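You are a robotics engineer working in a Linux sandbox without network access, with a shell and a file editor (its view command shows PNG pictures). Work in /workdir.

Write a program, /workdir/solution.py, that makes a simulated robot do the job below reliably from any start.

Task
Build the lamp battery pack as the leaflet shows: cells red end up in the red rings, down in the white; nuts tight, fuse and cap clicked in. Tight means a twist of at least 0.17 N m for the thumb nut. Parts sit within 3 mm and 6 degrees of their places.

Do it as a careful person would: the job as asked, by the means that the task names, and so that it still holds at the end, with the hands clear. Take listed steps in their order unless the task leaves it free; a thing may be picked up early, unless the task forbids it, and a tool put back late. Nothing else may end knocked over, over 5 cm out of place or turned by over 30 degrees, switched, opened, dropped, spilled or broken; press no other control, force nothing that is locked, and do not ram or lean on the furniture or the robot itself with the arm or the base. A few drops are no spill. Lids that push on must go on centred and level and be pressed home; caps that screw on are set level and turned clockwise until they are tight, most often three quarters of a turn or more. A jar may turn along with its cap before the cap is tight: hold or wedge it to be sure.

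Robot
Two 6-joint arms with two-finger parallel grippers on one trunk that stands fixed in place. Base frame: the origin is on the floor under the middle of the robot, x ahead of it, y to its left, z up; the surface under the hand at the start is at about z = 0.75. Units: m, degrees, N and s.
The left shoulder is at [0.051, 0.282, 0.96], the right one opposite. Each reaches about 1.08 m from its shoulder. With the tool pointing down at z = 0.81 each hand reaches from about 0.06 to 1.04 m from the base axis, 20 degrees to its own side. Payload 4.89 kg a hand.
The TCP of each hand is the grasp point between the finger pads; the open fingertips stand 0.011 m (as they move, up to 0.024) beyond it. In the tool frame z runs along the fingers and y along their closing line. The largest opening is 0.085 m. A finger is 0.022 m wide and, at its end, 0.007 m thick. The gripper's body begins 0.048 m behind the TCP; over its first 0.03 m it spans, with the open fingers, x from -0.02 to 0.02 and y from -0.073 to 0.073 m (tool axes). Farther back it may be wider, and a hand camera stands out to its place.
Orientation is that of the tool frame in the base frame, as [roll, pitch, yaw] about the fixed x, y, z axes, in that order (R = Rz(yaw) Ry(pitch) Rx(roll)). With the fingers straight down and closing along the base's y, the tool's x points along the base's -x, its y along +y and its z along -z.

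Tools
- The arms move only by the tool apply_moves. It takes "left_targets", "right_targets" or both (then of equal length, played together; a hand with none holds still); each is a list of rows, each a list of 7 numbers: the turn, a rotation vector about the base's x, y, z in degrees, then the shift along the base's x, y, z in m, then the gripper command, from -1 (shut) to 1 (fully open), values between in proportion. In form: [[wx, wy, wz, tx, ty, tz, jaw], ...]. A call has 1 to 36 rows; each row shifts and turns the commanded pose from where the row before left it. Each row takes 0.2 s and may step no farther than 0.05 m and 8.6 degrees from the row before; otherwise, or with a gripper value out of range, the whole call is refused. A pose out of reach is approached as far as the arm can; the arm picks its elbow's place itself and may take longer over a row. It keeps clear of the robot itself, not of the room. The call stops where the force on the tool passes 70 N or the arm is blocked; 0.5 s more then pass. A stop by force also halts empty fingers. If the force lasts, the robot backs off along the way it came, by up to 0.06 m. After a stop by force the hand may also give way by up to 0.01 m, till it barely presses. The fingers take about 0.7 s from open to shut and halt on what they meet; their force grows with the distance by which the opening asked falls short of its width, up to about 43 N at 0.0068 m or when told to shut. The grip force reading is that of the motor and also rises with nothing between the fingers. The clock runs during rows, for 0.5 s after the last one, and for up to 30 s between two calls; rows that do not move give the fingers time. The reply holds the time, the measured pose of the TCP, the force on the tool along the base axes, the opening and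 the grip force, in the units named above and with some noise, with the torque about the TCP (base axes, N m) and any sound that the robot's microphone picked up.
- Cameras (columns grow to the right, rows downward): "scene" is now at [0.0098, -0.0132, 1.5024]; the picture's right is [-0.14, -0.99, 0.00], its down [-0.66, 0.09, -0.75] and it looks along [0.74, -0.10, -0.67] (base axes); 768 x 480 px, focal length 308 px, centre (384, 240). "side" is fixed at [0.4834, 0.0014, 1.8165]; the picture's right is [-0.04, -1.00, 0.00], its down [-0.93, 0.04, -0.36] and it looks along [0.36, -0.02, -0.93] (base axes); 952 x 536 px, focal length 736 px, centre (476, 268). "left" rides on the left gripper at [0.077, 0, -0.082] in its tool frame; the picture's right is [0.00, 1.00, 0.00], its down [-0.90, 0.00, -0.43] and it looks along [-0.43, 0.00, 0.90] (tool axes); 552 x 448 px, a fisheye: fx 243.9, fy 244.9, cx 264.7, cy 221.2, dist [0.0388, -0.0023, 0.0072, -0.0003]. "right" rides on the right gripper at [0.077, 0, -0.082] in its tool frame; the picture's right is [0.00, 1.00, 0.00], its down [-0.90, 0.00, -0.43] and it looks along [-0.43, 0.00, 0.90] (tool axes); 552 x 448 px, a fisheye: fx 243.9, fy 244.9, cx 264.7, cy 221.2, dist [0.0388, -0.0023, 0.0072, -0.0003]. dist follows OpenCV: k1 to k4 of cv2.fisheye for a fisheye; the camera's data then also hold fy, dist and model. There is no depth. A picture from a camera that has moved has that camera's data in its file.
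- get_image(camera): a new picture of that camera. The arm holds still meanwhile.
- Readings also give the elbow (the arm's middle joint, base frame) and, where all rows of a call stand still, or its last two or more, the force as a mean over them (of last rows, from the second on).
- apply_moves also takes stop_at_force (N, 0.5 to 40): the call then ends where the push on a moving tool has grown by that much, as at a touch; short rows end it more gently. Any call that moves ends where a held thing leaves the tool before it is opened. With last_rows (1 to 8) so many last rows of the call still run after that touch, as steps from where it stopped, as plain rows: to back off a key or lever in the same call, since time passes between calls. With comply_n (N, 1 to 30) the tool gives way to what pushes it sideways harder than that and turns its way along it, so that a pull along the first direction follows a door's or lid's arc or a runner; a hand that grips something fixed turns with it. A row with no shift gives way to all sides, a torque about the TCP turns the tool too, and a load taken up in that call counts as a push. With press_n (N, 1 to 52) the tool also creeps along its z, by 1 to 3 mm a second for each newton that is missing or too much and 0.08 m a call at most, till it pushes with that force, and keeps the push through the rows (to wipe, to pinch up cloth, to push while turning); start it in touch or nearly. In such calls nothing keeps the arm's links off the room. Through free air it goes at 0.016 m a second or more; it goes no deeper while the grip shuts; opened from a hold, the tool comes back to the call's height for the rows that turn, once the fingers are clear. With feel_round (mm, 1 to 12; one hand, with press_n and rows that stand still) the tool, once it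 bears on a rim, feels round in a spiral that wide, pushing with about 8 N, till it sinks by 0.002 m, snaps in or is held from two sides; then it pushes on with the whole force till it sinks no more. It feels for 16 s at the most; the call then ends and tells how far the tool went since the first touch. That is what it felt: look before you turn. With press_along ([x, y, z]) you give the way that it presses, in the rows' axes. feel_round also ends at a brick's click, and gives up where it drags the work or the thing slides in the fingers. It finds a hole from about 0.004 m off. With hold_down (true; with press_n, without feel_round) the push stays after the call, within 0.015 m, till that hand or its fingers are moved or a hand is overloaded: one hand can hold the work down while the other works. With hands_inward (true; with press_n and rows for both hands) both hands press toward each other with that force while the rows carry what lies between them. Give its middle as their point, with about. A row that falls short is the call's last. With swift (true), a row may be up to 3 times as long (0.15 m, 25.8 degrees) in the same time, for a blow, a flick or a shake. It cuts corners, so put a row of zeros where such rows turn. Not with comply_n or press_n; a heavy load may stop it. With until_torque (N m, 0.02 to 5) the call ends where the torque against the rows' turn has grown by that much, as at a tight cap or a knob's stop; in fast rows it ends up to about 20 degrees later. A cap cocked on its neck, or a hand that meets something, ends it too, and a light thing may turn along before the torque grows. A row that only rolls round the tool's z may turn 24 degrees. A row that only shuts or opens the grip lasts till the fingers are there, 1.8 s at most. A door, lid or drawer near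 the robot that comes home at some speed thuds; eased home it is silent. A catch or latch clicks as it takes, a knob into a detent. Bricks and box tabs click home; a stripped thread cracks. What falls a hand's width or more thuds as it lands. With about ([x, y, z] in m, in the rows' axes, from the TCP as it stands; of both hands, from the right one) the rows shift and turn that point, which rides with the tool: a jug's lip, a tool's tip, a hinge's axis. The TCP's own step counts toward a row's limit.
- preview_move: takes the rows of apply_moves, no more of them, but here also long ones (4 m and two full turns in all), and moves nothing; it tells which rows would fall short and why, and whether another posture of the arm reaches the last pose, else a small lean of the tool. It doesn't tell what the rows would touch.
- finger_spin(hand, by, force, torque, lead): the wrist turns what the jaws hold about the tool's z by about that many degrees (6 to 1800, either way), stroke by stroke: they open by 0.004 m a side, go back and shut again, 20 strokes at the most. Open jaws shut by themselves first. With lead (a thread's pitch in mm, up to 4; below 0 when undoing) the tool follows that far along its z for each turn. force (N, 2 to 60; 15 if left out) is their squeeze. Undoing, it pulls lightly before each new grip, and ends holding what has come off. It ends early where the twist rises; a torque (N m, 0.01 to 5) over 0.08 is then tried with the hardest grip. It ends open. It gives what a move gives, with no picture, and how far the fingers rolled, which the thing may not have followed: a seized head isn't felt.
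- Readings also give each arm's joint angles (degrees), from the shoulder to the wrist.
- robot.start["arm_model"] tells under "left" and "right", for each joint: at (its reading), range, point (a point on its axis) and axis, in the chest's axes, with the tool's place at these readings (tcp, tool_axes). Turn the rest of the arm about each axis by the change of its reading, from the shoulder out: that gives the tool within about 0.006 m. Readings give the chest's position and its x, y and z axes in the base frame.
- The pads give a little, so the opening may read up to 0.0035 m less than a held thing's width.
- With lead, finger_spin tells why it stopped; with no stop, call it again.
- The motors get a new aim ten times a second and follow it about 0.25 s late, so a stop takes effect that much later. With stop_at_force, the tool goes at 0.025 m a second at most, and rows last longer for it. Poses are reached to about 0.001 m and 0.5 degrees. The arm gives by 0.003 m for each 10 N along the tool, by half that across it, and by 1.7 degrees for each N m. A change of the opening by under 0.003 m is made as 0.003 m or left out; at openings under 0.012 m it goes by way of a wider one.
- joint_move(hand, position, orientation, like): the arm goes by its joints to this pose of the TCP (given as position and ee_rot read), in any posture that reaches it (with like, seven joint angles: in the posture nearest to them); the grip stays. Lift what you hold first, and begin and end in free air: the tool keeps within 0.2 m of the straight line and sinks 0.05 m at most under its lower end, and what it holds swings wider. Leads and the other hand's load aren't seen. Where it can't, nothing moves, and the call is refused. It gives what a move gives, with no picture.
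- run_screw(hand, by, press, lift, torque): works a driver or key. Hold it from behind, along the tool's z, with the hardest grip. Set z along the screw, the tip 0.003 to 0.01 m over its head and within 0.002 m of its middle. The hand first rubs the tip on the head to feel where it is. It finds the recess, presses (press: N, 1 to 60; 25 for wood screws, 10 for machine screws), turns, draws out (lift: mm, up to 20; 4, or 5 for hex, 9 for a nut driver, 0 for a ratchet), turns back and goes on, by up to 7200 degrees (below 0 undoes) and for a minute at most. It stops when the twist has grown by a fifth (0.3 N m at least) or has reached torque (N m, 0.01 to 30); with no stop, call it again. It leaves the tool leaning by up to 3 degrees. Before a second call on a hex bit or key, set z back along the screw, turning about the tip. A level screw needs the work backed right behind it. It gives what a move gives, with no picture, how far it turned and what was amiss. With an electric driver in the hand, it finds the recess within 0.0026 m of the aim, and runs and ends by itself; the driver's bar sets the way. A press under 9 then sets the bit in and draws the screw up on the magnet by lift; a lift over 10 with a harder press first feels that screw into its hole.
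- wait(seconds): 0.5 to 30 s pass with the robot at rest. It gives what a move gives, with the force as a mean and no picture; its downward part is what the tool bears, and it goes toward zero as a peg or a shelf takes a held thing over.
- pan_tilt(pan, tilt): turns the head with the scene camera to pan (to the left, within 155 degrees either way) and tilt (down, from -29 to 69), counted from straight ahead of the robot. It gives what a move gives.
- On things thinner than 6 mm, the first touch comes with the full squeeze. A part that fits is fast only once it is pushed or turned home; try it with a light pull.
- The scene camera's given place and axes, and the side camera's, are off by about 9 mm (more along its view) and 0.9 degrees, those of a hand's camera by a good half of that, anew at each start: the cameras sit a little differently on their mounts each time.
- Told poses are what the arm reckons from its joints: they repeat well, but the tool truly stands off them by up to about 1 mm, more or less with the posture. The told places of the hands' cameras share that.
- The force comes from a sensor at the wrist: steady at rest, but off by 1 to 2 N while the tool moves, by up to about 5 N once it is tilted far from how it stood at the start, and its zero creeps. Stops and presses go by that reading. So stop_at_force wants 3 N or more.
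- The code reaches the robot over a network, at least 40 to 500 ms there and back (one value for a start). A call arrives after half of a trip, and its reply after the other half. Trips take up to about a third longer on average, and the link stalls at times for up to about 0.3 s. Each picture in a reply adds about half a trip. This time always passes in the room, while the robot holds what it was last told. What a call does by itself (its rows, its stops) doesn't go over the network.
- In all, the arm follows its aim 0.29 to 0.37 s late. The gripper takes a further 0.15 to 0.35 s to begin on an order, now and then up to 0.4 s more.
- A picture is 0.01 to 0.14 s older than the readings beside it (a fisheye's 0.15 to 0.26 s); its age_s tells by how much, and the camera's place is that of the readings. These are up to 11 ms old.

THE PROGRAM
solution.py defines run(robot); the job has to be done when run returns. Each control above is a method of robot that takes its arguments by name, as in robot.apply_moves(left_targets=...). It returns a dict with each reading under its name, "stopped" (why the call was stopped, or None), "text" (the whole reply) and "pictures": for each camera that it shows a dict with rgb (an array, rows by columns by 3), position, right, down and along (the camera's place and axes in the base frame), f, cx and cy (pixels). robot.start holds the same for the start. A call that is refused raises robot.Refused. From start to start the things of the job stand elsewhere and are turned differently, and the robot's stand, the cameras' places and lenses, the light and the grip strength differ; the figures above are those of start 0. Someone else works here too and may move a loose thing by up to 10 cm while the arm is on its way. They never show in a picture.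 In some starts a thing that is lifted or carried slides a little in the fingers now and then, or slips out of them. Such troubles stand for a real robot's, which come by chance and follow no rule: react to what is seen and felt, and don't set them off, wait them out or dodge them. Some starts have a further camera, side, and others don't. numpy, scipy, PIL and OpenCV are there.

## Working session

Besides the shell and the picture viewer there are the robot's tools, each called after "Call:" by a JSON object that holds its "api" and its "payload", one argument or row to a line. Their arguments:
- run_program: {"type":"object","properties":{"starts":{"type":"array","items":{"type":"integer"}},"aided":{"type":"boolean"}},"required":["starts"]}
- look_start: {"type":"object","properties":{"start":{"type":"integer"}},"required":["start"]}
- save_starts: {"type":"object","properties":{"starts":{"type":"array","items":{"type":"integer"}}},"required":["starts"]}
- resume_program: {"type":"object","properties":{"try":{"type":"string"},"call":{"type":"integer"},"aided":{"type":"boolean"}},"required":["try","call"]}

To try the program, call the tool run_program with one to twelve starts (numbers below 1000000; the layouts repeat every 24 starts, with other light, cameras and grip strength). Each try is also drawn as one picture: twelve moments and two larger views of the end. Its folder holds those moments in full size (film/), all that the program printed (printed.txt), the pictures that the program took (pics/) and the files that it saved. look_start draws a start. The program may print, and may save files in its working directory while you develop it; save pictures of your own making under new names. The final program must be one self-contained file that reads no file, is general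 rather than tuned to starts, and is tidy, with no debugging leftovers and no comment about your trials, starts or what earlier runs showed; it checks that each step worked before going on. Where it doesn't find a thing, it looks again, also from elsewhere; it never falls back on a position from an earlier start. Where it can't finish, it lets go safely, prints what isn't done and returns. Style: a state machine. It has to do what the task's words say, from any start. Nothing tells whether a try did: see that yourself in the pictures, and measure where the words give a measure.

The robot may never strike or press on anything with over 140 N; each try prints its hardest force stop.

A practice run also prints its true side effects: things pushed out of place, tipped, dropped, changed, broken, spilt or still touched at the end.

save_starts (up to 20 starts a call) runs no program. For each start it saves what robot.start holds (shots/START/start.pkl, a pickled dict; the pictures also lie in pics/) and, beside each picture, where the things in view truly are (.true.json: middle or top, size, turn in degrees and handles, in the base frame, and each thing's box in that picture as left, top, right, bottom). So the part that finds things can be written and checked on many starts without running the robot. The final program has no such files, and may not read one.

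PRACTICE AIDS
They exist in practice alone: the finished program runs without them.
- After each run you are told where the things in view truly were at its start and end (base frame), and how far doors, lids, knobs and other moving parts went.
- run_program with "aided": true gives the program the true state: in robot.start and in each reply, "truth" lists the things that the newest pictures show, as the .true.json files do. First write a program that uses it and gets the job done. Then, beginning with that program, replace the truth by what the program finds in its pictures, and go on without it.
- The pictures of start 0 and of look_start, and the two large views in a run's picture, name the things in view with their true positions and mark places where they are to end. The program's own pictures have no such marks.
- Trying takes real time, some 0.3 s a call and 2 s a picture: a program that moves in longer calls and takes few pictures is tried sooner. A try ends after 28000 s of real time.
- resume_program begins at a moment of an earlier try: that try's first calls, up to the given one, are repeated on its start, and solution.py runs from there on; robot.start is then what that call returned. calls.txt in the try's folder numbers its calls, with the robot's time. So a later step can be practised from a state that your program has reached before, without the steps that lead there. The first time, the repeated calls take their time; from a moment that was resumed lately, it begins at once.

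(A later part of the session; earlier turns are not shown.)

```bash
cd /workdir; ls; wc -l src/*.py; grep -n "def track" -A60 src/45_vision.py
```

```text
__pycache__
bak
build.sh
dev
pics
runs
shots
solution.py
src
start0
truth.py
  198 src/10_geometry.py
  162 src/20_kit.py
   95 src/30_arm.py
  126 src/40_camera.py
  212 src/45_vision.py
  176 src/47_find.py
  222 src/50_hand.py
  262 src/60_plan.py
  548 src/70_job.py
 2001 total
132:def track(part, view, others, closing):
133-    """The pose of a held part in one picture. It may have slid down between the pads, which close along the given line."""
134-    across = unit(cross(closing, EZ))
135-    axes = np.stack([across, closing, cross(across, closing)], 1)
136-    near = Part(part.kind, part.T)
137-    met = fit(near, [view], others, (0.4, 0.15, 2.5), (0.3, 0.5, 1.0 if part.kind is COVER else 0.3), axes=axes)
138-    if met < 0.5 and part.kind is not CIRCUIT:
139-        far = max((Part(part.kind, shifted(part.T, -by * MM * axes[:, 2])) for by in range(4, 25, 4)),
140-                  key=lambda slid: evidence(slid, [view], others)[0])
141-        if fit(far, [view], others, (0.7, 0.15, 3), (0.3, 0.5, 1), (6, 3, 2), axes) > met + 0.2 \
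142-                and evidence(far, [view], others)[0] > evidence(near, [view], others)[0] + 350:
143-            return far.T
144-    return near.T
145-
146-
147-# --------------------------------------------------------------------------- the holder and the cameras
148-
149-RING_CENTRES = np.array([(x, y, 0) for x, y, _ in RINGS]) * MM
150-RING_MATCH = 0.36
151-
152-
153-def spot_rings(view, span, yaws):
154-    """The best match of the holder's rings near the jig's origin: its score and the rings' middles."""
155-    xs, ys = (np.arange(-s, s, MM) for s in span)
156-    plane = np.stack(np.meshgrid(xs, ys, [0.0], indexing="ij"), -1)[:, :, 0]
157-    picture = sample(view.rgb, view.project(plane)).astype(np.float32)
158-    maps = {"red": np.maximum(picture[..., 0] - picture[..., 1], 0), "white": picture.min(2)}
159-    patch = np.stack(np.meshgrid(np.arange(-42, 43), np.arange(-58, 59), indexing="ij"), -1) * MM
160-    best = (-2, None)
161-    for yaw, scale in itertools.product(yaws, (0.94, 0.97, 1, 1.03, 1.06)):
162-        centres = RING_CENTRES @ turn(EZ, yaw).T * scale
163-        score = 0
164-        for paint, image in maps.items():
165-            rings = centres[[p == paint for _, _, p in RINGS], :2]
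166-            radius = np.linalg.norm(patch[:, :, None] - rings, axis=-1).min(-1) / scale
167-            score += cv2.matchTemplate(image, np.float32(ramp(np.abs(radius - 10.8 * MM), 2 * MM, MM)), cv2.TM_CCOEFF_NORMED) / 2
168-        i, j = np.unravel_index(score.argmax(), score.shape)
169-        if score[i, j] > best[0]:
170-            best = (score[i, j], centres + plane[i + 42, j + 58])
171-    return best
172-
173-
174-def find_holder(view):
175-    """Sets the hand's jig frame roughly, from one picture."""
176-    score, centres = spot_rings(view, (0.25, 0.4), range(-20, 21, 5))
177-    if score > RING_MATCH:
178-        yaw = heading(centres[:4].mean(0) - centres[4:].mean(0))
179-        view.hand.jig = view.hand.jig @ pose(centres.mean(0), turn(EZ, yaw))
180-        view.settle()
181-    return score > RING_MATCH
182-
183-
184-def calibrate(hand, views):
185-    """Finds the camera's mount, the jig's frame and the holder's grey from pictures of the empty holder."""
186-    def setter():
187-        mount, jig = hand.mount, hand.jig
188-
189-        def place(change):
190-            hand.mount = mount @ nudged(pose(), change[:6])
191-            hand.jig = jig @ nudged(pose(), np.r_[change[6:9], 0, 0, change[9]])
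192-            for view in views:
```

```bash
cd /workdir; cat src/60_plan.py
```

```text
# --------------------------------------------------------------------------- planning

TIP_MARGIN, STEEPEST_TILT = 1.2 * MM, 62
HOVER = 0.045
PARTED = 0.016        # the width that the fingertips are set to for sliding a broad thing
EDGE_INSET = 6 * MM   # how far the middle of an overhanging part stays back from the edge


class Holds:
    """All the ways to pinch a kind of part: the tool's poses in the part's frame, and what each costs."""

    def __init__(self, kind):
        tilts = np.arange(-45, 31, 7.5) if kind.wide else np.arange(-180, 180, 7.5)
        batches = [self.batch(kind, handle, tilt) for handle in kind.handles for tilt in tilts]
        self.rotations, self.widths, self.corners = (np.array([b[k] for b in batches]) for k in range(3))
        self.places, self.costs = (np.concatenate([b[k] for b in batches]) for k in (3, 4))
        self.turn = np.repeat(np.arange(len(batches)), [len(b[4]) for b in batches])
        self.family = 1000 * self.turn + np.round(self.places[:, 2] / min(6 * MM, kind.radius / 6)).astype(int)

    @staticmethod
    def batch(kind, handle, tilt):
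        """The holds with one orientation of the tool, the pads shifted over the handle."""
        R, span, width = tool_rotation(0, tilt), 0 if handle.round else handle.half[0], 2 * handle.half[1]
        step = max(0.6 * MM, handle.half[2] / 22)
        across, along = (np.arange(step / 2 - h, h + 1e-9, step) if h else np.zeros(1) for h in (span, handle.half[2]))
        x, _, z = (np.array([(u, 0, v) for u in across for v in along]) @ R).T
        xs = np.arange(-(n := int((x.max() + PAD_HALF_WIDTH) / (1.5 * MM))), n + 1) * 1.5 * MM
        zs = np.arange(z.min(), z.max() + 0.012, step)
        beside, behind = xs[:, None] - x, zs[:, None] - z
        within_x, within_z = 1.0 * (np.abs(beside) < PAD_HALF_WIDTH), 1.0 * ((behind > 0) & (behind < 0.036))
        count = within_x @ within_z.T + 1e-9
        contact = count * step if handle.round else np.sqrt(2 * count) * step
        off_centre, depth = np.abs((beside * within_x) @ within_z.T) / count, within_x @ (behind * within_z).T / count
        cost = 3 * ramp(contact, 0.02, 0) + 4 * ramp(contact, 0.008, 0.004) + 60 * off_centre + 50 * np.abs(depth - 0.01)
        i, j = np.nonzero(contact > 3.5 * MM)
        R, reach = handle.T[:3, :3] @ R, fingertip_reach(width)
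        places = handle.T[:3, 3] + np.outer(xs[i], R[:, 0]) + np.outer(zs[j] - reach, R[:, 2])
        corners = np.array([(a * PAD_HALF_WIDTH, b * (width / 2 + 0.012), reach) for a in (1, -1) for b in (1, -1)]) @ R.T
        floor = handle.bounds[0][2] + TIP_MARGIN if kind.wide else -1
        free = places[:, 2] + corners[:, 2].min() > floor
        return R, width, corners, places[free], cost[i, j][free]

    def costs_at(self, T, floor, tilt_weight):
        """What each hold costs for a part at pose T; infinite where the fingers would meet the floor."""
        up = T[2, :3]
        tilts = np.degrees(np.arccos(np.clip(-self.rotations[:, :, 2] @ up, -1, 1)))
        costs = np.where(tilts < STEEPEST_TILT, tilt_weight * (tilts / 45) ** 2, np.inf)[self.turn]
        lowest = T[2, 3] + self.places @ up + (self.corners @ up).min(1)[self.turn]
        return np.where(lowest > floor + TIP_MARGIN, costs, np.inf)


holds_of = functools.cache(Holds)


@dataclass
class Site:
    """Poses of a part that serve equally, the level of the floor round them and the lift that they call for."""
    poses: list
    floor: float
    rise: float = HOVER

    def by_attitude(self):
        groups = {}
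        for T in self.poses:
            groups.setdefault(tuple(np.round(T[2, :3] * 4).astype(int)), []).append(T)
        return groups.values()


@dataclass
class Transfer:
    """One hand takes a part from its start to its goal, a seat or a resting place."""
    cost: float
    hand: Hand
    part: Part
    start: np.ndarray
    goal: np.ndarray
    hold: np.ndarray    # the tool's pose in the part's frame
    width: float
    slides: bool = False    # the part is not pinched but slid along the ground

    @property
    def opening(self):
        return opening_for(self.width)


def opening_for(width):
    """The opening with which the fingers go round a thing of this width."""
    return max(width + 0.01, 0.014) if width else 0.0


def fingertips_at(point, yaw, tilt, width):
    """The tool's pose with the fingertips, opened for this width, at a point."""
    R = tool_rotation(yaw, tilt)
    return pose(point - fingertip_reach(opening_for(width)) * R[:, 2], R)


def differ(A, B):
    """Whether a move from one pose to the other is worth making."""
    distance, angle = mismatch(A, B)
    return distance > 0.015 or angle > 12


def stance(hand, tools, width, solids, rise=HOVER):
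    """The cost and the index of the best of some tool poses for a pinch; the cost is infinite if none will do."""
    ranked, best = [], (np.inf, None)
    for k, T in enumerate(tools):
        q = hand.joints(T)
        if q is not None and hand.joints(shifted(T, rise * EZ - 4 * MM * hand.homeward(T[:3, 3]))) is not None:
            ranked.append((0.4 * (q[5] / 170) ** 2 + 0.3 * ramp(q[2], 35, 12), k))
    for cost, k in sorted(ranked):
        if cost >= best[0]:
            break
        room = hand.room(tools[k], opening_for(width), solids)
        if room >= 0 and (room := min(room, hand.room(tools[k], width, solids))) >= 0:
            best = min(best, (cost + 0.6 * ramp(room, 4 * MM, 0), k))
    return best


class Planner:
    """Finds transfers among the given obstacles. Chance varies its choices after a setback."""

    def __init__(self, hands, obstacles, chance=0.0, seed=0):
        self.hands, self.obstacles, self.chance = hands, obstacles, chance
        self.random = np.random.default_rng(seed)

    def transfer(self, part, start, goal):
        """The cheapest transfer between two sites, or None."""
        holds, solids = holds_of(part.kind), self.obstacles(part)
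        whims = self.chance * self.random.random(len(holds.rotations))[holds.turn]
        options, best = [], None
        for starts in start.by_attitude():
            picking = holds.costs + whims + holds.costs_at(starts[0], start.floor, 0.4)
            for goals in goal.by_attitude() if np.isfinite(picking).any() else ():
                costs = picking + holds.costs_at(goals[0], goal.floor, 1.0)
                usable = np.flatnonzero(np.isfinite(costs))
                usable = usable[np.argsort(costs[usable])]
                firsts = usable[np.unique(holds.family[usable], return_index=True)[1]]
                options += [(costs[k], k, starts, goals) for k in firsts]
        for cost, k, starts, goals in sorted(options, key=lambda option: option[0]):
            hold, width = pose(holds.places[k], holds.rotations[holds.turn[k]]), holds.widths[holds.turn[k]]
            for hand in self.hands:
                total, chosen = cost, []
                for poses, rise in ((starts, start.rise), (goals, goal.rise)):
                    if total < (best.cost - 0.05 if best else np.inf):
                        extra, index = stance(hand, [T @ hold for T in poses], width, solids, rise)
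                        total += extra
                        chosen += [poses[index]] if index is not None else []
                if len(chosen) == 2 and (best is None or total < best.cost):
                    best = Transfer(total, hand, part, *chosen, hold, width)
        return best

    def origin(self, part):
        """The site where a part lies."""
        gap = gaps_below(part, self.obstacles(part)).max()
        return Site(part.equivalents(), part.skin()[:, 2].min() - (gap if abs(gap) > 2 * MM else 0))

    def resting_places(self, part):
        """Sites on the free table in front of the board, one for each attitude in which the part rests.

        The circuit board is laid over the board's edge instead, where it can be pinched aslant.
        """
        kind, edge, solids = part.kind, FIXTURES[1].bounds[0][0], self.obstacles(part)[2:]
        middle = np.mean([hand.shoulder for hand in self.hands], 0)[1]
        rows = [(edge - max(0.075, kind.radius + 0.02) - x, TABLE_LEVEL) for x in (0, 0.04)]
        rows, turns = ([(edge + EDGE_INSET, BOARD_LEVEL)], [UPRIGHT]) if kind is CIRCUIT else (rows, ALL_TURNS)

        def merit(spot):
            whim = 0.02 * self.chance * self.random.random()
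            return clearance(spot[None], solids, 0.07 + kind.radius) - 0.05 * abs(spot[1] - middle) + 0.02 * spot[0] + whim

        spot = max((np.array([x, middle + y, z]) for x, z in rows for y in np.arange(-0.2, 0.21, 0.04)), key=merit)
        for attitude in kind.rests:
            place = spot - EZ * (kind.skin @ attitude[2]).min()
            yield Site([pose(place, R @ attitude) for R in turns], TABLE_LEVEL)

    def widened(self, part, site):
        """A site together with all that the part's symmetry adds to it."""
        poses = {}
        for T in site.poses:
            poses.update({np.round(S[:3, :3] + 2, 2).tobytes(): S for S in Part(part.kind, T, part.sided).equivalents()})
        return Site(list(poses.values()), site.floor)

    def direct(self, part, goal):
        return self.transfer(part, self.origin(part), goal)

    def roundabout(self, part, goal):
        """The first leg of the cheapest way to a goal that leads over a resting place, or None."""
        origin, legs = self.origin(part), []
        for rest in self.resting_places(part):
            anyhow = self.widened(part, rest)
            second = self.transfer(part, anyhow, goal)
            if second:
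                first, toll = self.transfer(part, origin, self.widened(part, Site([second.start], rest.floor))), 0
                if first is None and np.linalg.norm((part.position - rest.poses[0][:3, 3])[:2]) > 0.03:
                    first, toll = self.transfer(part, origin, anyhow), 3
                if first and differ(first.start, first.goal):
                    first.cost += second.cost + toll + 1.5 * (first.goal[2, 2] < -0.9)
                    legs.append(first)
        return min(legs, key=lambda leg: leg.cost, default=None)

    def aside(self, part):
        """A transfer to a resting place, or None."""
        legs = [self.direct(part, self.widened(part, rest)) for rest in self.resting_places(part)]
        return min(filter(None, legs), key=lambda leg: leg.cost, default=None)

    def slide(self, part, end, tools, width):
        """A transfer along the ground with the fingertips in one of the tool poses; None where the way is not free."""
        solids, opening = self.obstacles(part), opening_for(width)
        tightest = min(0, clearance(part.skin() + MM * EZ, solids)) - MM
        path = [shifted(T, MM * EZ) for T in [part.T] + between(part.T, end, 8 * MM)]
        if tightest > -3.5 * MM and all(clearance(transform(T, part.kind.skin), solids) >= tightest for T in path):
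            for hold, hand in itertools.product(inverse(part.T) @ tools, self.hands):
                if all(stance(hand, [T @ hold], opening, solids)[1] is not None for T in path):
                    return Transfer(0, hand, part, part.T, end, hold, width, slides=True)
        return None

    def push(self, part, ways):
        """A push from behind along the first of the ways that is free, or None.

        Only the narrow sides of the fingertips catch the thin circuit board; parted, they keep it straight.
        """
        skin, thin = part.skin(), part.kind is CIRCUIT
        width, stances = (PARTED, [(0, 0), (180, 0)]) if thin else (0.0, [(yaw, tilt) for tilt in (0, 20) for yaw in (0, 180, 90, 270)])
        for way in ways:
            behind = part.position + unit(way) * (((skin - part.position) @ unit(way)).min() - PAD_HALF_WIDTH - 3 * MM)
            tools = [fingertips_at(np.r_[behind[:2], skin[:, 2].min() + (1 + tilt / 5) * MM], heading(way) + yaw, tilt, width)
                     for yaw, tilt in stances]
            if transfer := self.slide(part, shifted(part.T, way), tools, width):
                return transfer
        return None

    def off_the_board(self, part):
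        """A push over the wooden board's front edge onto the free table, or None."""
        depth = part.position[0] - FIXTURES[1].bounds[0][0] + part.kind.radius + 0.01
        ways = (depth * np.array([-1, slant, 0]) for slant in sorted(np.linspace(-1.5, 1.5, 13), key=abs))
        dropped = part.skin() + (TABLE_LEVEL - BOARD_LEVEL) * EZ
        return self.push(part, (way for way in ways if clearance(dropped + way, self.obstacles(part)[2:]) > 0.015))

    def over_the_edge(self, part, goal):
        """A drag, fingertips on top, that leaves the flat circuit board's top end over the table's edge; or None."""
        table, R = FIXTURES[0], turn(EZ, 180 - heading(part.axis)) @ part.T[:3, :3]
        tools = [fingertips_at(part.position + (-ahead * MM, 0, MM), heading(part.axis) + yaw, 0, PARTED)
                 for ahead in (0, 4, 8) for yaw in (0, 180, 90, 270)]
        for aside in sorted(np.arange(-0.3, 0.31, 0.02), key=abs):
            end = pose((table.bounds[0][0] + EDGE_INSET, part.position[1] + aside, part.position[2]), R)
            site = Site(Part(part.kind, end).equivalents(), table.bounds[0][2])
            if differ(end, part.T) and abs(end[1, 3]) < table.half[1] - 0.04 and self.transfer(part, site, goal) \
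                    and (transfer := self.slide(part, end, tools, PARTED)):
                return transfer
        return None

    def into_the_open(self, part):
        """A push to a place with more room round it, or None."""
        skin, solids = part.skin(), self.obstacles(part)[2:]

        def merit(way):
            off_edge = np.abs(np.abs(part.position + way)[:2] - FIXTURES[1].half[:2]).min() - part.kind.radius
            whim = 0.01 * self.chance * self.random.random()
            return min(clearance(skin + way, solids, 0.04), 0.03 + off_edge) - 0.1 * (np.linalg.norm(way) + way[0]) + whim

        ways = [level(yaw) * length for yaw in range(0, 360, 30) for length in (0.025, 0.05, 0.08)]
        return self.push(part, sorted(ways, key=merit, reverse=True))
```

```bash
cd /workdir; cat src/70_job.py
```

```text
# --------------------------------------------------------------------------- the job

# Viewpoints for the left hand, mirrored for the right: x, y of the point looked at; yaw, tilt, distance.
FIRST_LOOKS = [(0.68, 0.1), (0.74, -0.05), (0.62, 0.25)]
HOLDER_TOUR = [(0, 0, 0, 0, 0.16), (0, 0, 50, 0, 0.12), (0, 0, 110, 0, 0.12), (0, 0, 90, -30, 0.14),
               (0, 0, -45, 25, 0.14), (0, 0, -80, 0, 0.12), (0, 0, -150, 0, 0.12)]
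TABLE_TOUR = [(-0.17, 0.1, -40, 0, 0.2), (-0.17, 0.34, 30, 0, 0.2), (0, 0.4, 80, 5, 0.2), (0.04, 0.36, -70, 0, 0.2),
              (0.17, 0.3, 10, 30, 0.2), (0.06, 0.22, 0, 10, 0.2), (0.2, 0.12, -20, 35, 0.2)]
UNKNOWN_THINGS = box((-434, 170), 1220, (TABLE_LEVEL / MM, TALLEST / MM))
ANY_LEAFLET = box(20, 1220, (0, 302)).moved(pose((0.185, 0, TABLE_LEVEL), turn(EY, 30)))
# Spots at which a hole is tried, in millimetres: along the pads and across them.
PECKS = [(0, 0), (1, 0), (-1, 0), (0, 0.8), (0, -0.8), (2, 0), (-2, 0), (0, 0), (1.2, 1), (-1.2, -1), (1.2, -1), (-1.2, 1)]
BESIDE_THE_SLOT = (3.5, 0)   # where the fuse first feels for the level of the rim
SNAP_HEIGHT, SNAP_SINK = 5.3 * MM, 1.35 * MM   # a snapping part is in its hole this near home, or this far below the rim
NUT_TORQUE, NUT_PITCH = 0.3, 1.0
MOST_SETBACKS, MOST_ROUNDS, MOST_SEARCHES = 10, 30, 3   # for each part


class Job:
    """The state machine. Each state is a method that returns the next state."""

    def __init__(self, robot):
        self.link = Link(robot)
        self.hands = [Hand(self.link, side) for side in SIDES]
        self.uncalibrated = list(self.hands)
        self.steps = leaflet_steps()
        self.seats = [seat for step in self.steps for seat in step]
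        self.holder = Part(HOLDER, pose())
        self.backdrop = [ANY_LEAFLET]
        self.loose, self.views = [], []
        self.hand = self.hands[0]   # the hand at work
        self.transfer = None
        self.seat = None            # the seat that is worked on; None on the way to a resting place
        self.last_seen = None       # where a missing part was last known to be
        self.inspected = False
        self.setbacks = self.rounds = self.searches = self.progress = 0

    def run(self):
        state = self.calibrate
        while state:
            try:
                state = state()
            except Setback as setback:
                print(f"Setback in {state.__name__}: {setback}")
                self.setbacks += 1
                state = self.recover if self.setbacks <= MOST_SETBACKS else self.finish

    # ---- what is known

    @property
    def pack(self):
        return [self.holder] + [seat.part for seat in self.seats if seat.part]

    @property
    def missing(self):
        known = [part.kind for part in self.loose + self.pack]
        return [kind for kind in KINDS for _ in range(kind.count - known.count(kind))]

    @property
    def least_met(self):
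        """The share of a part's outline that one picture has to show. Glare may spoil a picture, so it falls with each try."""
        return 0.25 * ramp(self.rounds, 9, 2)

    def obstacles(self, *but):
        parts = [part for part in self.pack + self.loose if part not in but]
        return FIXTURES + self.backdrop + [solid for part in parts for solid in part.solids()]

    def planner(self, *ignored):
        trouble = self.setbacks + self.rounds // 5
        return Planner(self.hands, lambda part: self.obstacles(part, *ignored), min(1.5, 0.5 * trouble), trouble)

    def in_seat(self, seat, height=0.0):
        """A part as it would stand in a seat, or some way above it."""
        return Part(seat.kind, shifted(self.holder.T @ seat.home, height * EZ), sided=True)

    def in_place(self, seat, views):
        """How much of a fitted part's outline the pictures show where it belongs."""
        leeway = 0 if seat.fast else seat.engaged / 2
        seen = Part(seat.kind, seat.part.T)
        met = fit(seen, views, self.obstacles(seat.part), (1, 1, 1 + leeway / MM), 1.5, (3, 2))
        return met if mismatch(seen.T, seat.part.T)[0] < 3 * MM + leeway else 0.0

    def assign(self, seat, part, fast):
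        """Books a loose part as being in a seat."""
        self.loose = [other for other in self.loose if other is not part]
        seat.part, seat.fast = part, fast
        part.T = self.in_seat(seat, 0 if fast else seat.engaged / 2).nearest(part.T)

    def goal_pose(self, height):
        """The tool's pose that holds the load at some height above its seat or its resting place."""
        goal = self.transfer.goal
        goal = self.in_seat(self.seat, height).nearest(goal) if self.seat else shifted(goal, height * EZ)
        return goal @ inverse(self.hand.grip)

    @property
    def height(self):
        """How far the load is above its seat or its resting place."""
        return self.hand.T[2, 3] - self.goal_pose(0)[2, 3]

    def lose(self, part):
        self.loose = [other for other in self.loose if other is not part]
        for seat in self.seats:
            seat.part = None if seat.part is part else seat.part
        self.last_seen = part.position

    def cross_check(self, views):
        """Strikes out the loose parts that these pictures show to be gone."""
        for part in self.loose:
            others = self.obstacles(part)
            near = [v for v in views if np.linalg.norm(v.eye - part.position) < 0.3 and v.sees(part.skin(), others).mean() > 0.5]
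            if len(near) > 1 and max(evidence(part, [view], others)[1] for view in near) < 0.15:
                self.lose(part)

    def locate_pack(self, view):
        """Measures the pack, which has some play in its rails, by the cover or by the holder, if one is in full sight."""
        anchor = [self.holder, *(part for part in self.pack + [self.hand.load] if part and part.kind.wide)][-1]
        if anchor.kind is not PLATE and anchor is not self.hand.load:
            seen = Part(anchor.kind, inverse(self.holder.T) @ anchor.T)
            fit(seen, [view], self.obstacles(anchor), (1.2, 1.2, 0.4), (0.05, 0.05, 0.8), (4, 2))
            change = seen.T @ inverse(anchor.T)
            for part in self.pack:
                part.T = change @ part.T

    def locate_load(self, view):
        """Measures how the held part lies in the fingers."""
        hand, part = self.hand, self.hand.load
        expected = Part(part.kind, hand.T @ hand.settled)
        part.T = track(expected, view, self.obstacles(part), hand.T[:3, 1])
        hand.grip = inverse(hand.T) @ part.T
        if mismatch(part.T, expected.T)[0] > 1.5 * MM:
            hand.settled = hand.grip

    # ---- moves that several states share

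    def park(self, hand):
        T = inverse(hand.jig) @ pose((0.4, 0.5 * hand.sign, 1.08), tool_rotation(0))
        if mismatch(hand.T, T)[0] > 0.03:
            hand.travel(T, self.obstacles())

    def take_turn(self, hand):
        """Makes a hand the one at work, and takes the other out of its way."""
        self.hand = hand
        for other in self.hands:
            if other is not hand:
                self.park(other)

    def tour(self, hand, stops):
        """Pictures from some viewpoints, of which those out of reach are left out."""
        self.take_turn(hand)
        views = []
        for x, y, yaw, tilt, distance in stops:
            point = np.array([x, y * hand.sign, BOARD_LEVEL if x or y else 0])
            T = hand.viewpoint(point, yaw * hand.sign, tilt, distance, self.obstacles() + [UNKNOWN_THINGS])
            if T is not None:
                if hand.T[2, 3] < 0.11:
                    hand.travel(shifted(hand.T, (0.13 - hand.T[2, 3]) * (EZ + 0.3 * hand.homeward(hand.T[:3, 3]))), self.obstacles())
                hand.travel(T, self.obstacles() + [UNKNOWN_THINGS], FULL_OPENING)
                views.append(hand.look())
        return views

    def align(self, height):
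        """Measures the load and the pack in one picture, and brings the load over its seat."""
        hand, seat = self.hand, self.seat
        view = hand.look()
        self.locate_load(view)
        self.locate_pack(view)
        if hand.room(self.goal_pose(seat.engaged - MM), hand.opening, self.obstacles(hand.load)) < -2 * MM:
            raise Setback(f"the {seat.kind.name} can't be fitted as it now lies in the fingers")
        hand.home_in(self.goal_pose(height))

    def feel(self, spread):
        """Lowers a wide part over the studs, feeling round where they meet it; tells whether it is home."""
        hand, before = self.hand, np.inf
        hand.lower(self.goal_pose(-3 * MM), 1.5 * MM)
        while self.seat.engaged <= self.height < before - 2 * MM:
            before = self.height
            hand.push_down(10, feel_round=round(2 * spread))
            hand.check_load()
        return self.height < self.seat.engaged

    def peck(self, spread):
        """Lowers a small part at one spot after another until it goes into its hole; tells whether it is in."""
        hand, seat, rim = self.hand, self.seat, None
        snaps = seat.kind in SNAPPING
        for along, across in [BESIDE_THE_SLOT] * (seat.kind is FUSE) + PECKS:
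            offset = turn(EZ, heading(hand.T[:3, 1])) @ (across, along, 0) * spread * MM
            if rim is not None:
                hand.go([shifted(hand.T, 3 * MM * EZ), shifted(self.goal_pose(self.height + 3 * MM), offset)])
            deep = shifted(self.goal_pose(seat.short - 3 * MM), offset)
            hand.lower(deep, 1.5 * MM)
            rim = max(rim or 0, self.height)
            if snaps and self.height < max(SNAP_HEIGHT, rim - SNAP_SINK):
                hand.press_home()
                hand.check_load()
                return self.link.clicked or self.height < seat.engaged / 2
            if not snaps and self.height < seat.engaged:
                if self.height > seat.short + 3 * MM:   # it rubs on its way in
                    hand.lower(deep, 1.5 * MM)
                return True
        return False

    def come_above(self, tool_sets, width):
        """Brings a hand above one of the tool poses, from the earliest set that a hand can reach, and returns that pose."""
        for tools, hand in itertools.product(tool_sets, sorted(self.hands, key=lambda hand: hand is not self.hand)):
            k = stance(hand, tools, width, self.obstacles(self.seat.part), 0.03)[1]
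            if k is not None:
                self.take_turn(hand)
                hand.travel(shifted(tools[k], 0.03 * EZ), self.obstacles(), opening_for(width))
                before = self.in_seat(self.seat).position
                self.locate_pack(hand.look())
                return shifted(tools[k], self.in_seat(self.seat).position - before)
        raise Setback(f"no hand reaches the {self.seat.kind.name}")

    # ---- the states

    def calibrate(self):
        """Finds the holder with a hand's camera, calibrates the camera on it and looks over that side of the table."""
        hand = self.uncalibrated[0]
        self.take_turn(hand)
        for x, y in FIRST_LOOKS:
            T = inverse(hand.jig) @ pose((x, y * hand.sign, 0.98), tool_rotation(0, 10))
            hand.travel(T, self.obstacles() + [UNKNOWN_THINGS], FULL_OPENING)
            views = [hand.look()]
            if find_holder(views[0]):
                break
        else:
            raise Setback("the holder is not in sight")
        for stops in (HOLDER_TOUR, TABLE_TOUR):
            views += self.tour(hand, [(x, y, yaw + 12 * self.setbacks, *rest) for x, y, yaw, *rest in stops])
            if not calibrate(hand, views):
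                raise Setback(f"the {hand.side} camera's pictures of the holder disagree")
        self.views += views
        self.uncalibrated.remove(hand)
        return self.calibrate if self.uncalibrated else self.survey

    def survey(self):
        """Finds the leaflet and all the loose parts in pictures of the whole table."""
        views, self.views, self.loose = self.views, [], []
        if self.backdrop[0] is ANY_LEAFLET and (leaflet := find_leaflet(views, FIXTURES + self.holder.solids())):
            self.backdrop = leaflet.solids()
        self.loose = discover(self.missing, views, self.obstacles())
        return self.choose

    def search(self):
        """Looks for missing parts: first about the place where one was last seen, then everywhere."""
        if self.last_seen is None:
            self.searches += 1
            shift, self.views = 0.04 * (self.searches - 2), []
            for hand in self.hands:
                stops = [(x + shift, y + shift, yaw + 20 * self.searches, *rest) for x, y, yaw, *rest in TABLE_TOUR]
                self.views += self.tour(hand, HOLDER_TOUR[::3] + stops)
            return self.survey
        spot, self.last_seen = self.last_seen, None
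        hand = min(self.hands, key=lambda hand: np.linalg.norm(hand.shoulder - spot))
        outward = heading(-hand.homeward(spot)) * hand.sign + 15 * (self.rounds % 3 - 1)
        tilt = 30 * ramp(spot[0], -0.05, 0.2)
        views = self.tour(hand, [(spot[0], spot[1] * hand.sign + 1e-6, outward + yaw, tilt + more, 0.19)
                                 for yaw, more in ((-100, -tilt), (-45, 10), (0, 0), (45, 10), (100, -tilt))])
        self.cross_check(views)
        self.last_seen = None
        region = np.clip([spot - (0.16, 0.16, 1), spot + (0.16, 0.16, 1)], *WHOLE_TABLE)
        self.loose += discover(self.missing, views, self.obstacles(), region)
        return self.choose

    def choose(self):
        """Decides what comes next in the leaflet's first unfinished step."""
        done = sum(seat.done for seat in self.seats)
        if done > self.progress:
            self.progress, self.setbacks, self.rounds = done, 0, 0
        self.rounds += 1
        seats = next(filter(None, ([seat for seat in step if not seat.done] for step in self.steps)), None)
        if seats is None or self.rounds > MOST_ROUNDS:
            return self.finish
        if not self.missing:
            self.searches = 0
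        elif self.searches < MOST_SEARCHES:
            return self.search
        kind = seats[0].kind
        if kind is PLATE and not self.inspected:
            return self.inspect
        parts = sorted((part for part in self.loose if part.kind is kind), key=lambda part: np.linalg.norm(part.position))
        for self.seat in seats:
            if self.seat.part:
                return self.tighten if kind is NUT else self.press
            for part in parts:   # one that was in doubt may have been found in its seat after all
                home = self.in_seat(self.seat).T
                distance, angle = mismatch(part.nearest(home), home)
                if distance < min(self.seat.engaged, 8 * MM) and angle < 12:
                    self.assign(self.seat, part, kind not in (*SNAPPING, NUT))
                    return self.choose
        if not parts:
            print(f"No {kind.name} was found.")
            return self.finish
        parts = [part for part in parts if (np.abs(part.position[:2]) < HOLDER.main.half[:2]).all()] or parts
        homes = [self.in_seat(seat, seat.short) for seat in seats]
        self.transfer = self.plan(parts, Site([T for home in homes for T in home.equivalents()], seats[0].rim, seats[0].rise - seats[0].short))
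        self.seat = next((seat for seat, home in zip(seats, homes) if mismatch(home.T, self.transfer.goal)[0] < MM), None)
        self.transfer.part.T = self.transfer.start
        return self.approach

    def plan(self, parts, goal):
        """A transfer that brings one of the parts to the goal, or nearer to it, or clears the way for that."""
        planner = self.planner()
        for upset in range(3):   # the parts that need the least turning over come first
            batch = [part for part in parts if round(1 - part.axis @ goal.poses[0][:3, 2]) == upset]
            for way, part in itertools.product((planner.direct, planner.roundabout), batch):
                if transfer := way(part, goal):
                    return transfer
        for part in parts:
            if part.kind is CIRCUIT and part.lean < 3 and abs(part.axis[2]) < 0.5:   # too flat for a pinch
                on_table = part.position[2] < BOARD_LEVEL - 3 * MM
                if transfer := planner.over_the_edge(part, goal) if on_table else planner.off_the_board(part):
                    return transfer

            def nearness(other):
                return clearance(np.array([part.position, goal.poses[0][:3, 3]]), other.solids(), 1) - other.kind.radius

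            for other in sorted((other for other in self.loose if other is not part), key=nearness)[:3]:
                without = self.planner(other)
                if (without.direct(part, goal) or without.roundabout(part, goal)) and (transfer := planner.aside(other)):
                    return transfer
            if transfer := planner.into_the_open(part):
                return transfer
        self.lose(parts[0])   # it may lie otherwise than it seemed to
        raise Setback(f"no way to fit a {parts[0].kind.name}")

    def approach(self):
        """Measures the part from two sides, ending right above it."""
        transfer = self.transfer
        hand, part, solids = transfer.hand, transfer.part, self.obstacles()
        self.take_turn(hand)
        hover = shifted(part.T @ transfer.hold, HOVER * EZ)
        rolled = (shifted(hover, up * EZ) @ pose(rotation=turn(EZ, sign * roll))
                  for roll in (85, 60, 40) for up in (0.01, 0.03) for sign in (1, -1))
        views = []
        for T in [*itertools.islice((T for T in rolled if hand.room(T, transfer.opening, solids) > 0.012), 1), hover]:
            hand.travel(T, solids, transfer.opening)
            views.append(hand.look())
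        self.cross_check(views)
        others = self.obstacles(part)
        if refit(part, views, others, 3) < 1.6 * self.least_met or fit(Part(part.kind, part.T), views[-1:], others, 1, 1) < self.least_met:
            self.lose(part)
        distance, angle = mismatch(part.T, transfer.start)
        if self.missing and self.searches < MOST_SEARCHES or part not in self.loose or distance > 4 * MM or angle > 6:
            return self.choose   # things are not where they were
        self.views = views
        return self.slide if transfer.slides else self.grasp

    def slide(self):
        """Slides a part that can't be pinched where it lies to a better place, and has it looked for there."""
        transfer, hand, part = self.transfer, self.hand, self.transfer.part
        start, end = part.T @ transfer.hold, transfer.goal @ transfer.hold
        hand.home_in(shifted(start, HOVER * EZ))
        left = hand.lower(shifted(start, -6 * MM * EZ), 2 * MM, 3)
        if left < 9 * MM:
            if left > MM:   # the fingertips bear on something
                hand.follow(between(hand.T, shifted(end, (hand.T - end)[2, 3] * EZ), 2 * MM), press_n=4, press_along=DOWN)
            else:
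                hand.follow([start] + between(start, end), stop_at_force=8)
            part.T = transfer.goal
        hand.rise(0.04)
        self.lose(part)
        return self.choose

    def grasp(self):
        """Lowers the fingers round the part, looks once more, shuts them and lifts it clear."""
        transfer, hand, part = self.transfer, self.hand, self.transfer.part
        hand.home_in(shifted(part.T @ transfer.hold, HOVER * EZ))
        left = hand.lower(part.T @ transfer.hold)
        if left > 3 * MM:
            self.lose(part)
            raise Setback(f"the fingers met something on their way down to the {part.kind.name}")
        view = hand.look()
        if fit(Part(part.kind, part.T), [view], self.obstacles(part), 1, 1) < self.least_met:
            self.lose(part)
            raise Setback(f"the {part.kind.name} is not between the fingers")
        fit(part, self.views + [view], self.obstacles(part), 1, (0.3, 0.3, 1) if part.lean < 2 else 2, (3, 2))
        target = part.T @ transfer.hold
        hand.home_in(shifted(target, max(0, hand.T[2, 3] - target[2, 3]) * EZ) if left > MM else target)
        if np.ptp(part.skin()[:, 2]) < 8 * MM:   # a flat thing is taken with the fingertips on the ground
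            hand.lower(shifted(target, -2.5 * MM * EZ), MM, 3)

        hand.set_opening(0)
        if abs(hand.opening - transfer.width) > min(2 * MM + 0.04 * transfer.width, 0.7 * transfer.width):
            hand.set_opening(transfer.opening)
            self.lose(part)
            raise Setback(f"the fingers missed the {part.kind.name}")
        hand.load, hand.pinched = part, hand.opening
        hand.grip = hand.settled = squared(inverse(hand.T) @ part.T, transfer.hold)
        hand.rise(0.035)
        return self.carry

    def carry(self):
        """Takes the load to a place above its goal."""
        self.locate_load(self.hand.look())
        self.hand.travel(self.goal_pose(self.seat.rise if self.seat else 0.02), self.obstacles(self.hand.load))
        return self.insert if self.seat else self.set_down

    def set_down(self):
        """Lowers the load onto its resting place until the table bears it."""
        self.locate_load(self.hand.look())
        self.hand.home_in(self.goal_pose(10 * MM))
        self.hand.lower(self.goal_pose(-5 * MM), 1.2 * MM, 3.5)
        return self.release

    def insert(self):
        """Brings the load into its seat, and presses a snapping part home."""
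        hand, seat = self.hand, self.seat
        self.link.sounds = ""
        enter = self.feel if seat.kind.wide else self.peck
        for spread in (1, 1.5, 2):
            self.align(seat.rise)
            if hand.lower(self.goal_pose(seat.lead + 6 * MM)) < 2 * MM:
                self.align(seat.lead + 4 * MM)
                if enter(spread):
                    return self.release
            hand.rise(seat.rise - self.height)
        raise Setback(f"the {seat.kind.name} does not go into its seat")

    def release(self):
        """Opens the fingers and draws them off upwards."""
        hand, part, seat = self.hand, self.hand.load, self.seat
        hand.load = None
        hand.set_opening(self.transfer.opening)
        if seat:
            self.assign(seat, part, self.link.clicked if part.kind in SNAPPING else part.kind is not NUT)
            self.inspected = False
        else:
            part.T = shifted(part.T, (self.transfer.goal - part.T)[2, 3] * EZ)
        hand.rise(0.03)
        return self.verify if seat else self.choose

    def verify(self):
        """Checks in a picture that the part is in its seat."""
        view, seat = self.hand.look(), self.seat
        self.locate_pack(view)
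        doubtful = seat.kind in SNAPPING and not seat.fast
        return self.inspect if doubtful or self.in_place(seat, [view]) < 0.3 else self.choose

    def inspect(self):
        """Looks from three sides at the fitted parts that no later one hides."""
        views = self.tour(self.hand, HOLDER_TOUR[::3])
        self.locate_pack(views[0])
        self.inspected = True
        for seat in reversed([seat for seat in self.seats if seat.part]):
            if self.in_place(seat, views) < 0.4:
                self.lose(seat.part)
            if seat.kind.wide:
                break
        return self.choose

    def press(self):
        """Presses the fuse or the cap with shut fingertips until it clicks."""
        seat = self.seat
        top = self.in_seat(seat).position + seat.kind.skin[:, 2].max() * EZ
        T = self.come_above(([fingertips_at(top + aside * level(yaw), yaw, tilt, 0.0) for yaw in range(0, 360, 30)]
                             for tilt in (0, 8, 16) for aside in (0, -6 * MM, 6 * MM)), 0.0)
        hand, self.link.sounds = self.hand, ""
        hand.home_in(shifted(T, 0.015 * EZ))
        if hand.lower(shifted(T, -5 * MM * EZ), 2 * MM) > 1.5 * MM:
            hand.press_home()
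        self.assign(seat, seat.part, self.link.clicked or abs(hand.T[2, 3] - T[2, 3]) < 2 * MM)
        hand.rise(0.035)
        if not seat.fast:
            self.lose(seat.part)
            raise Setback(f"the {seat.kind.name} does not click in")
        return self.verify

    def tighten(self):
        """Spins a nut down its stud until it is tight. That may ease the other nut, which is then tried again."""
        seat, width = self.seat, 2 * NUT.main.half[0]
        tcp = self.in_seat(seat).position + (fingertip_reach(width) - 2 * MM) * EZ
        T = self.come_above([[pose(tcp, tool_rotation(yaw)) for yaw in range(0, 360, 30)]], width)
        hand, rolled = self.hand, 0.0
        hand.home_in(shifted(T, 0.025 * EZ))
        if hand.lower(T) < 3 * MM:
            for _ in range(6):
                reply = self.link.call("finger_spin", hand=hand.side, by=1800, torque=NUT_TORQUE, lead=NUT_PITCH)
                rolled += float(reply.get("fingers rolled", 400))
                hand.asked = opening_for(width)
                if reply["stopped"]:
                    self.assign(seat, seat.part, "torque asked for" in reply["stopped"])
                    break
                hand.home_in(shifted(hand.T, (T - hand.T)[2, 3] * EZ))
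            else:   # its thread takes only one way up, so it has to be turned over
                self.loose.append(Part(NUT, self.in_seat(seat).T @ pose(rotation=INVERTED), sided=True))
        hand.set_opening(opening_for(width))
        hand.rise(0.03)
        if not seat.fast:
            self.lose(seat.part)
            raise Setback("the thumb nut does not get tight")
        for other in self.seats:
            if other.kind is NUT and other is not seat and rolled > 360:
                other.fast = False
        return self.verify

    def recover(self):
        """Takes stock after a setback: a part that has fallen is looked for, one that is still held is put down."""
        hand = self.hand
        if self.uncalibrated:
            return self.calibrate
        if hand.load is not None:
            hand.follow([], rest=3)
            if not hand.emptied:
                return self.stow
            self.lose(hand.load)
            hand.load = None
        if hand.room(hand.T, hand.opening, self.obstacles()) < 5 * MM or hand.T[2, 3] < 0.04:
            hand.rise(0.04)
        return self.choose

    def stow(self):
        """Carries a load that can't be fitted as it is held to a resting place, or back to where it was taken."""
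        transfer, hand, part, planner = self.transfer, self.hand, self.hand.load, self.planner()
        hand.rise(0.03)
        transfer.goal, self.seat = transfer.start, None
        for rest in planner.resting_places(part):
            poses = [T for T in planner.widened(part, rest).poses if angle_between((T @ inverse(hand.grip))[:3, 2], -EZ) < STEEPEST_TILT]
            k = stance(hand, [shifted(T, 2 * MM * EZ) @ inverse(hand.grip) for T in poses], transfer.width, self.obstacles(part))[1]
            if k is not None:
                transfer.goal = poses[k]
                break
        return self.carry

    def finish(self):
        """Lets go of what is still held, takes the hands clear and reports."""
        for hand in sorted(self.hands, key=lambda hand: hand is not self.hand):
            try:
                if hand.load is not None:
                    hand.load = None
                    hand.lower(shifted(hand.T, (TABLE_LEVEL - hand.T[2, 3]) * EZ))
                    hand.set_opening(opening_for(hand.pinched))
                    hand.rise(0.05)
                self.park(hand)
            except Setback as setback:
                print(f"The {hand.side} hand stays where it is: {setback}")
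        undone = [seat.kind.name for seat in self.seats if not seat.done]
        print("Not done: " + ", ".join(undone) if undone else "The pack is complete.")


def squared(grip, hold):
    """A part's pose in the tool's frame once the shutting pads have centred and squared its handle."""
    grip = pose(grip[:3, 3], swing(grip[:3, :3] @ hold[:3, 1], EY) @ grip[:3, :3])
    return shifted(grip, -transform(grip, hold[:3, 3])[1] * EY)


def run(robot):
    Job(robot).run()
```

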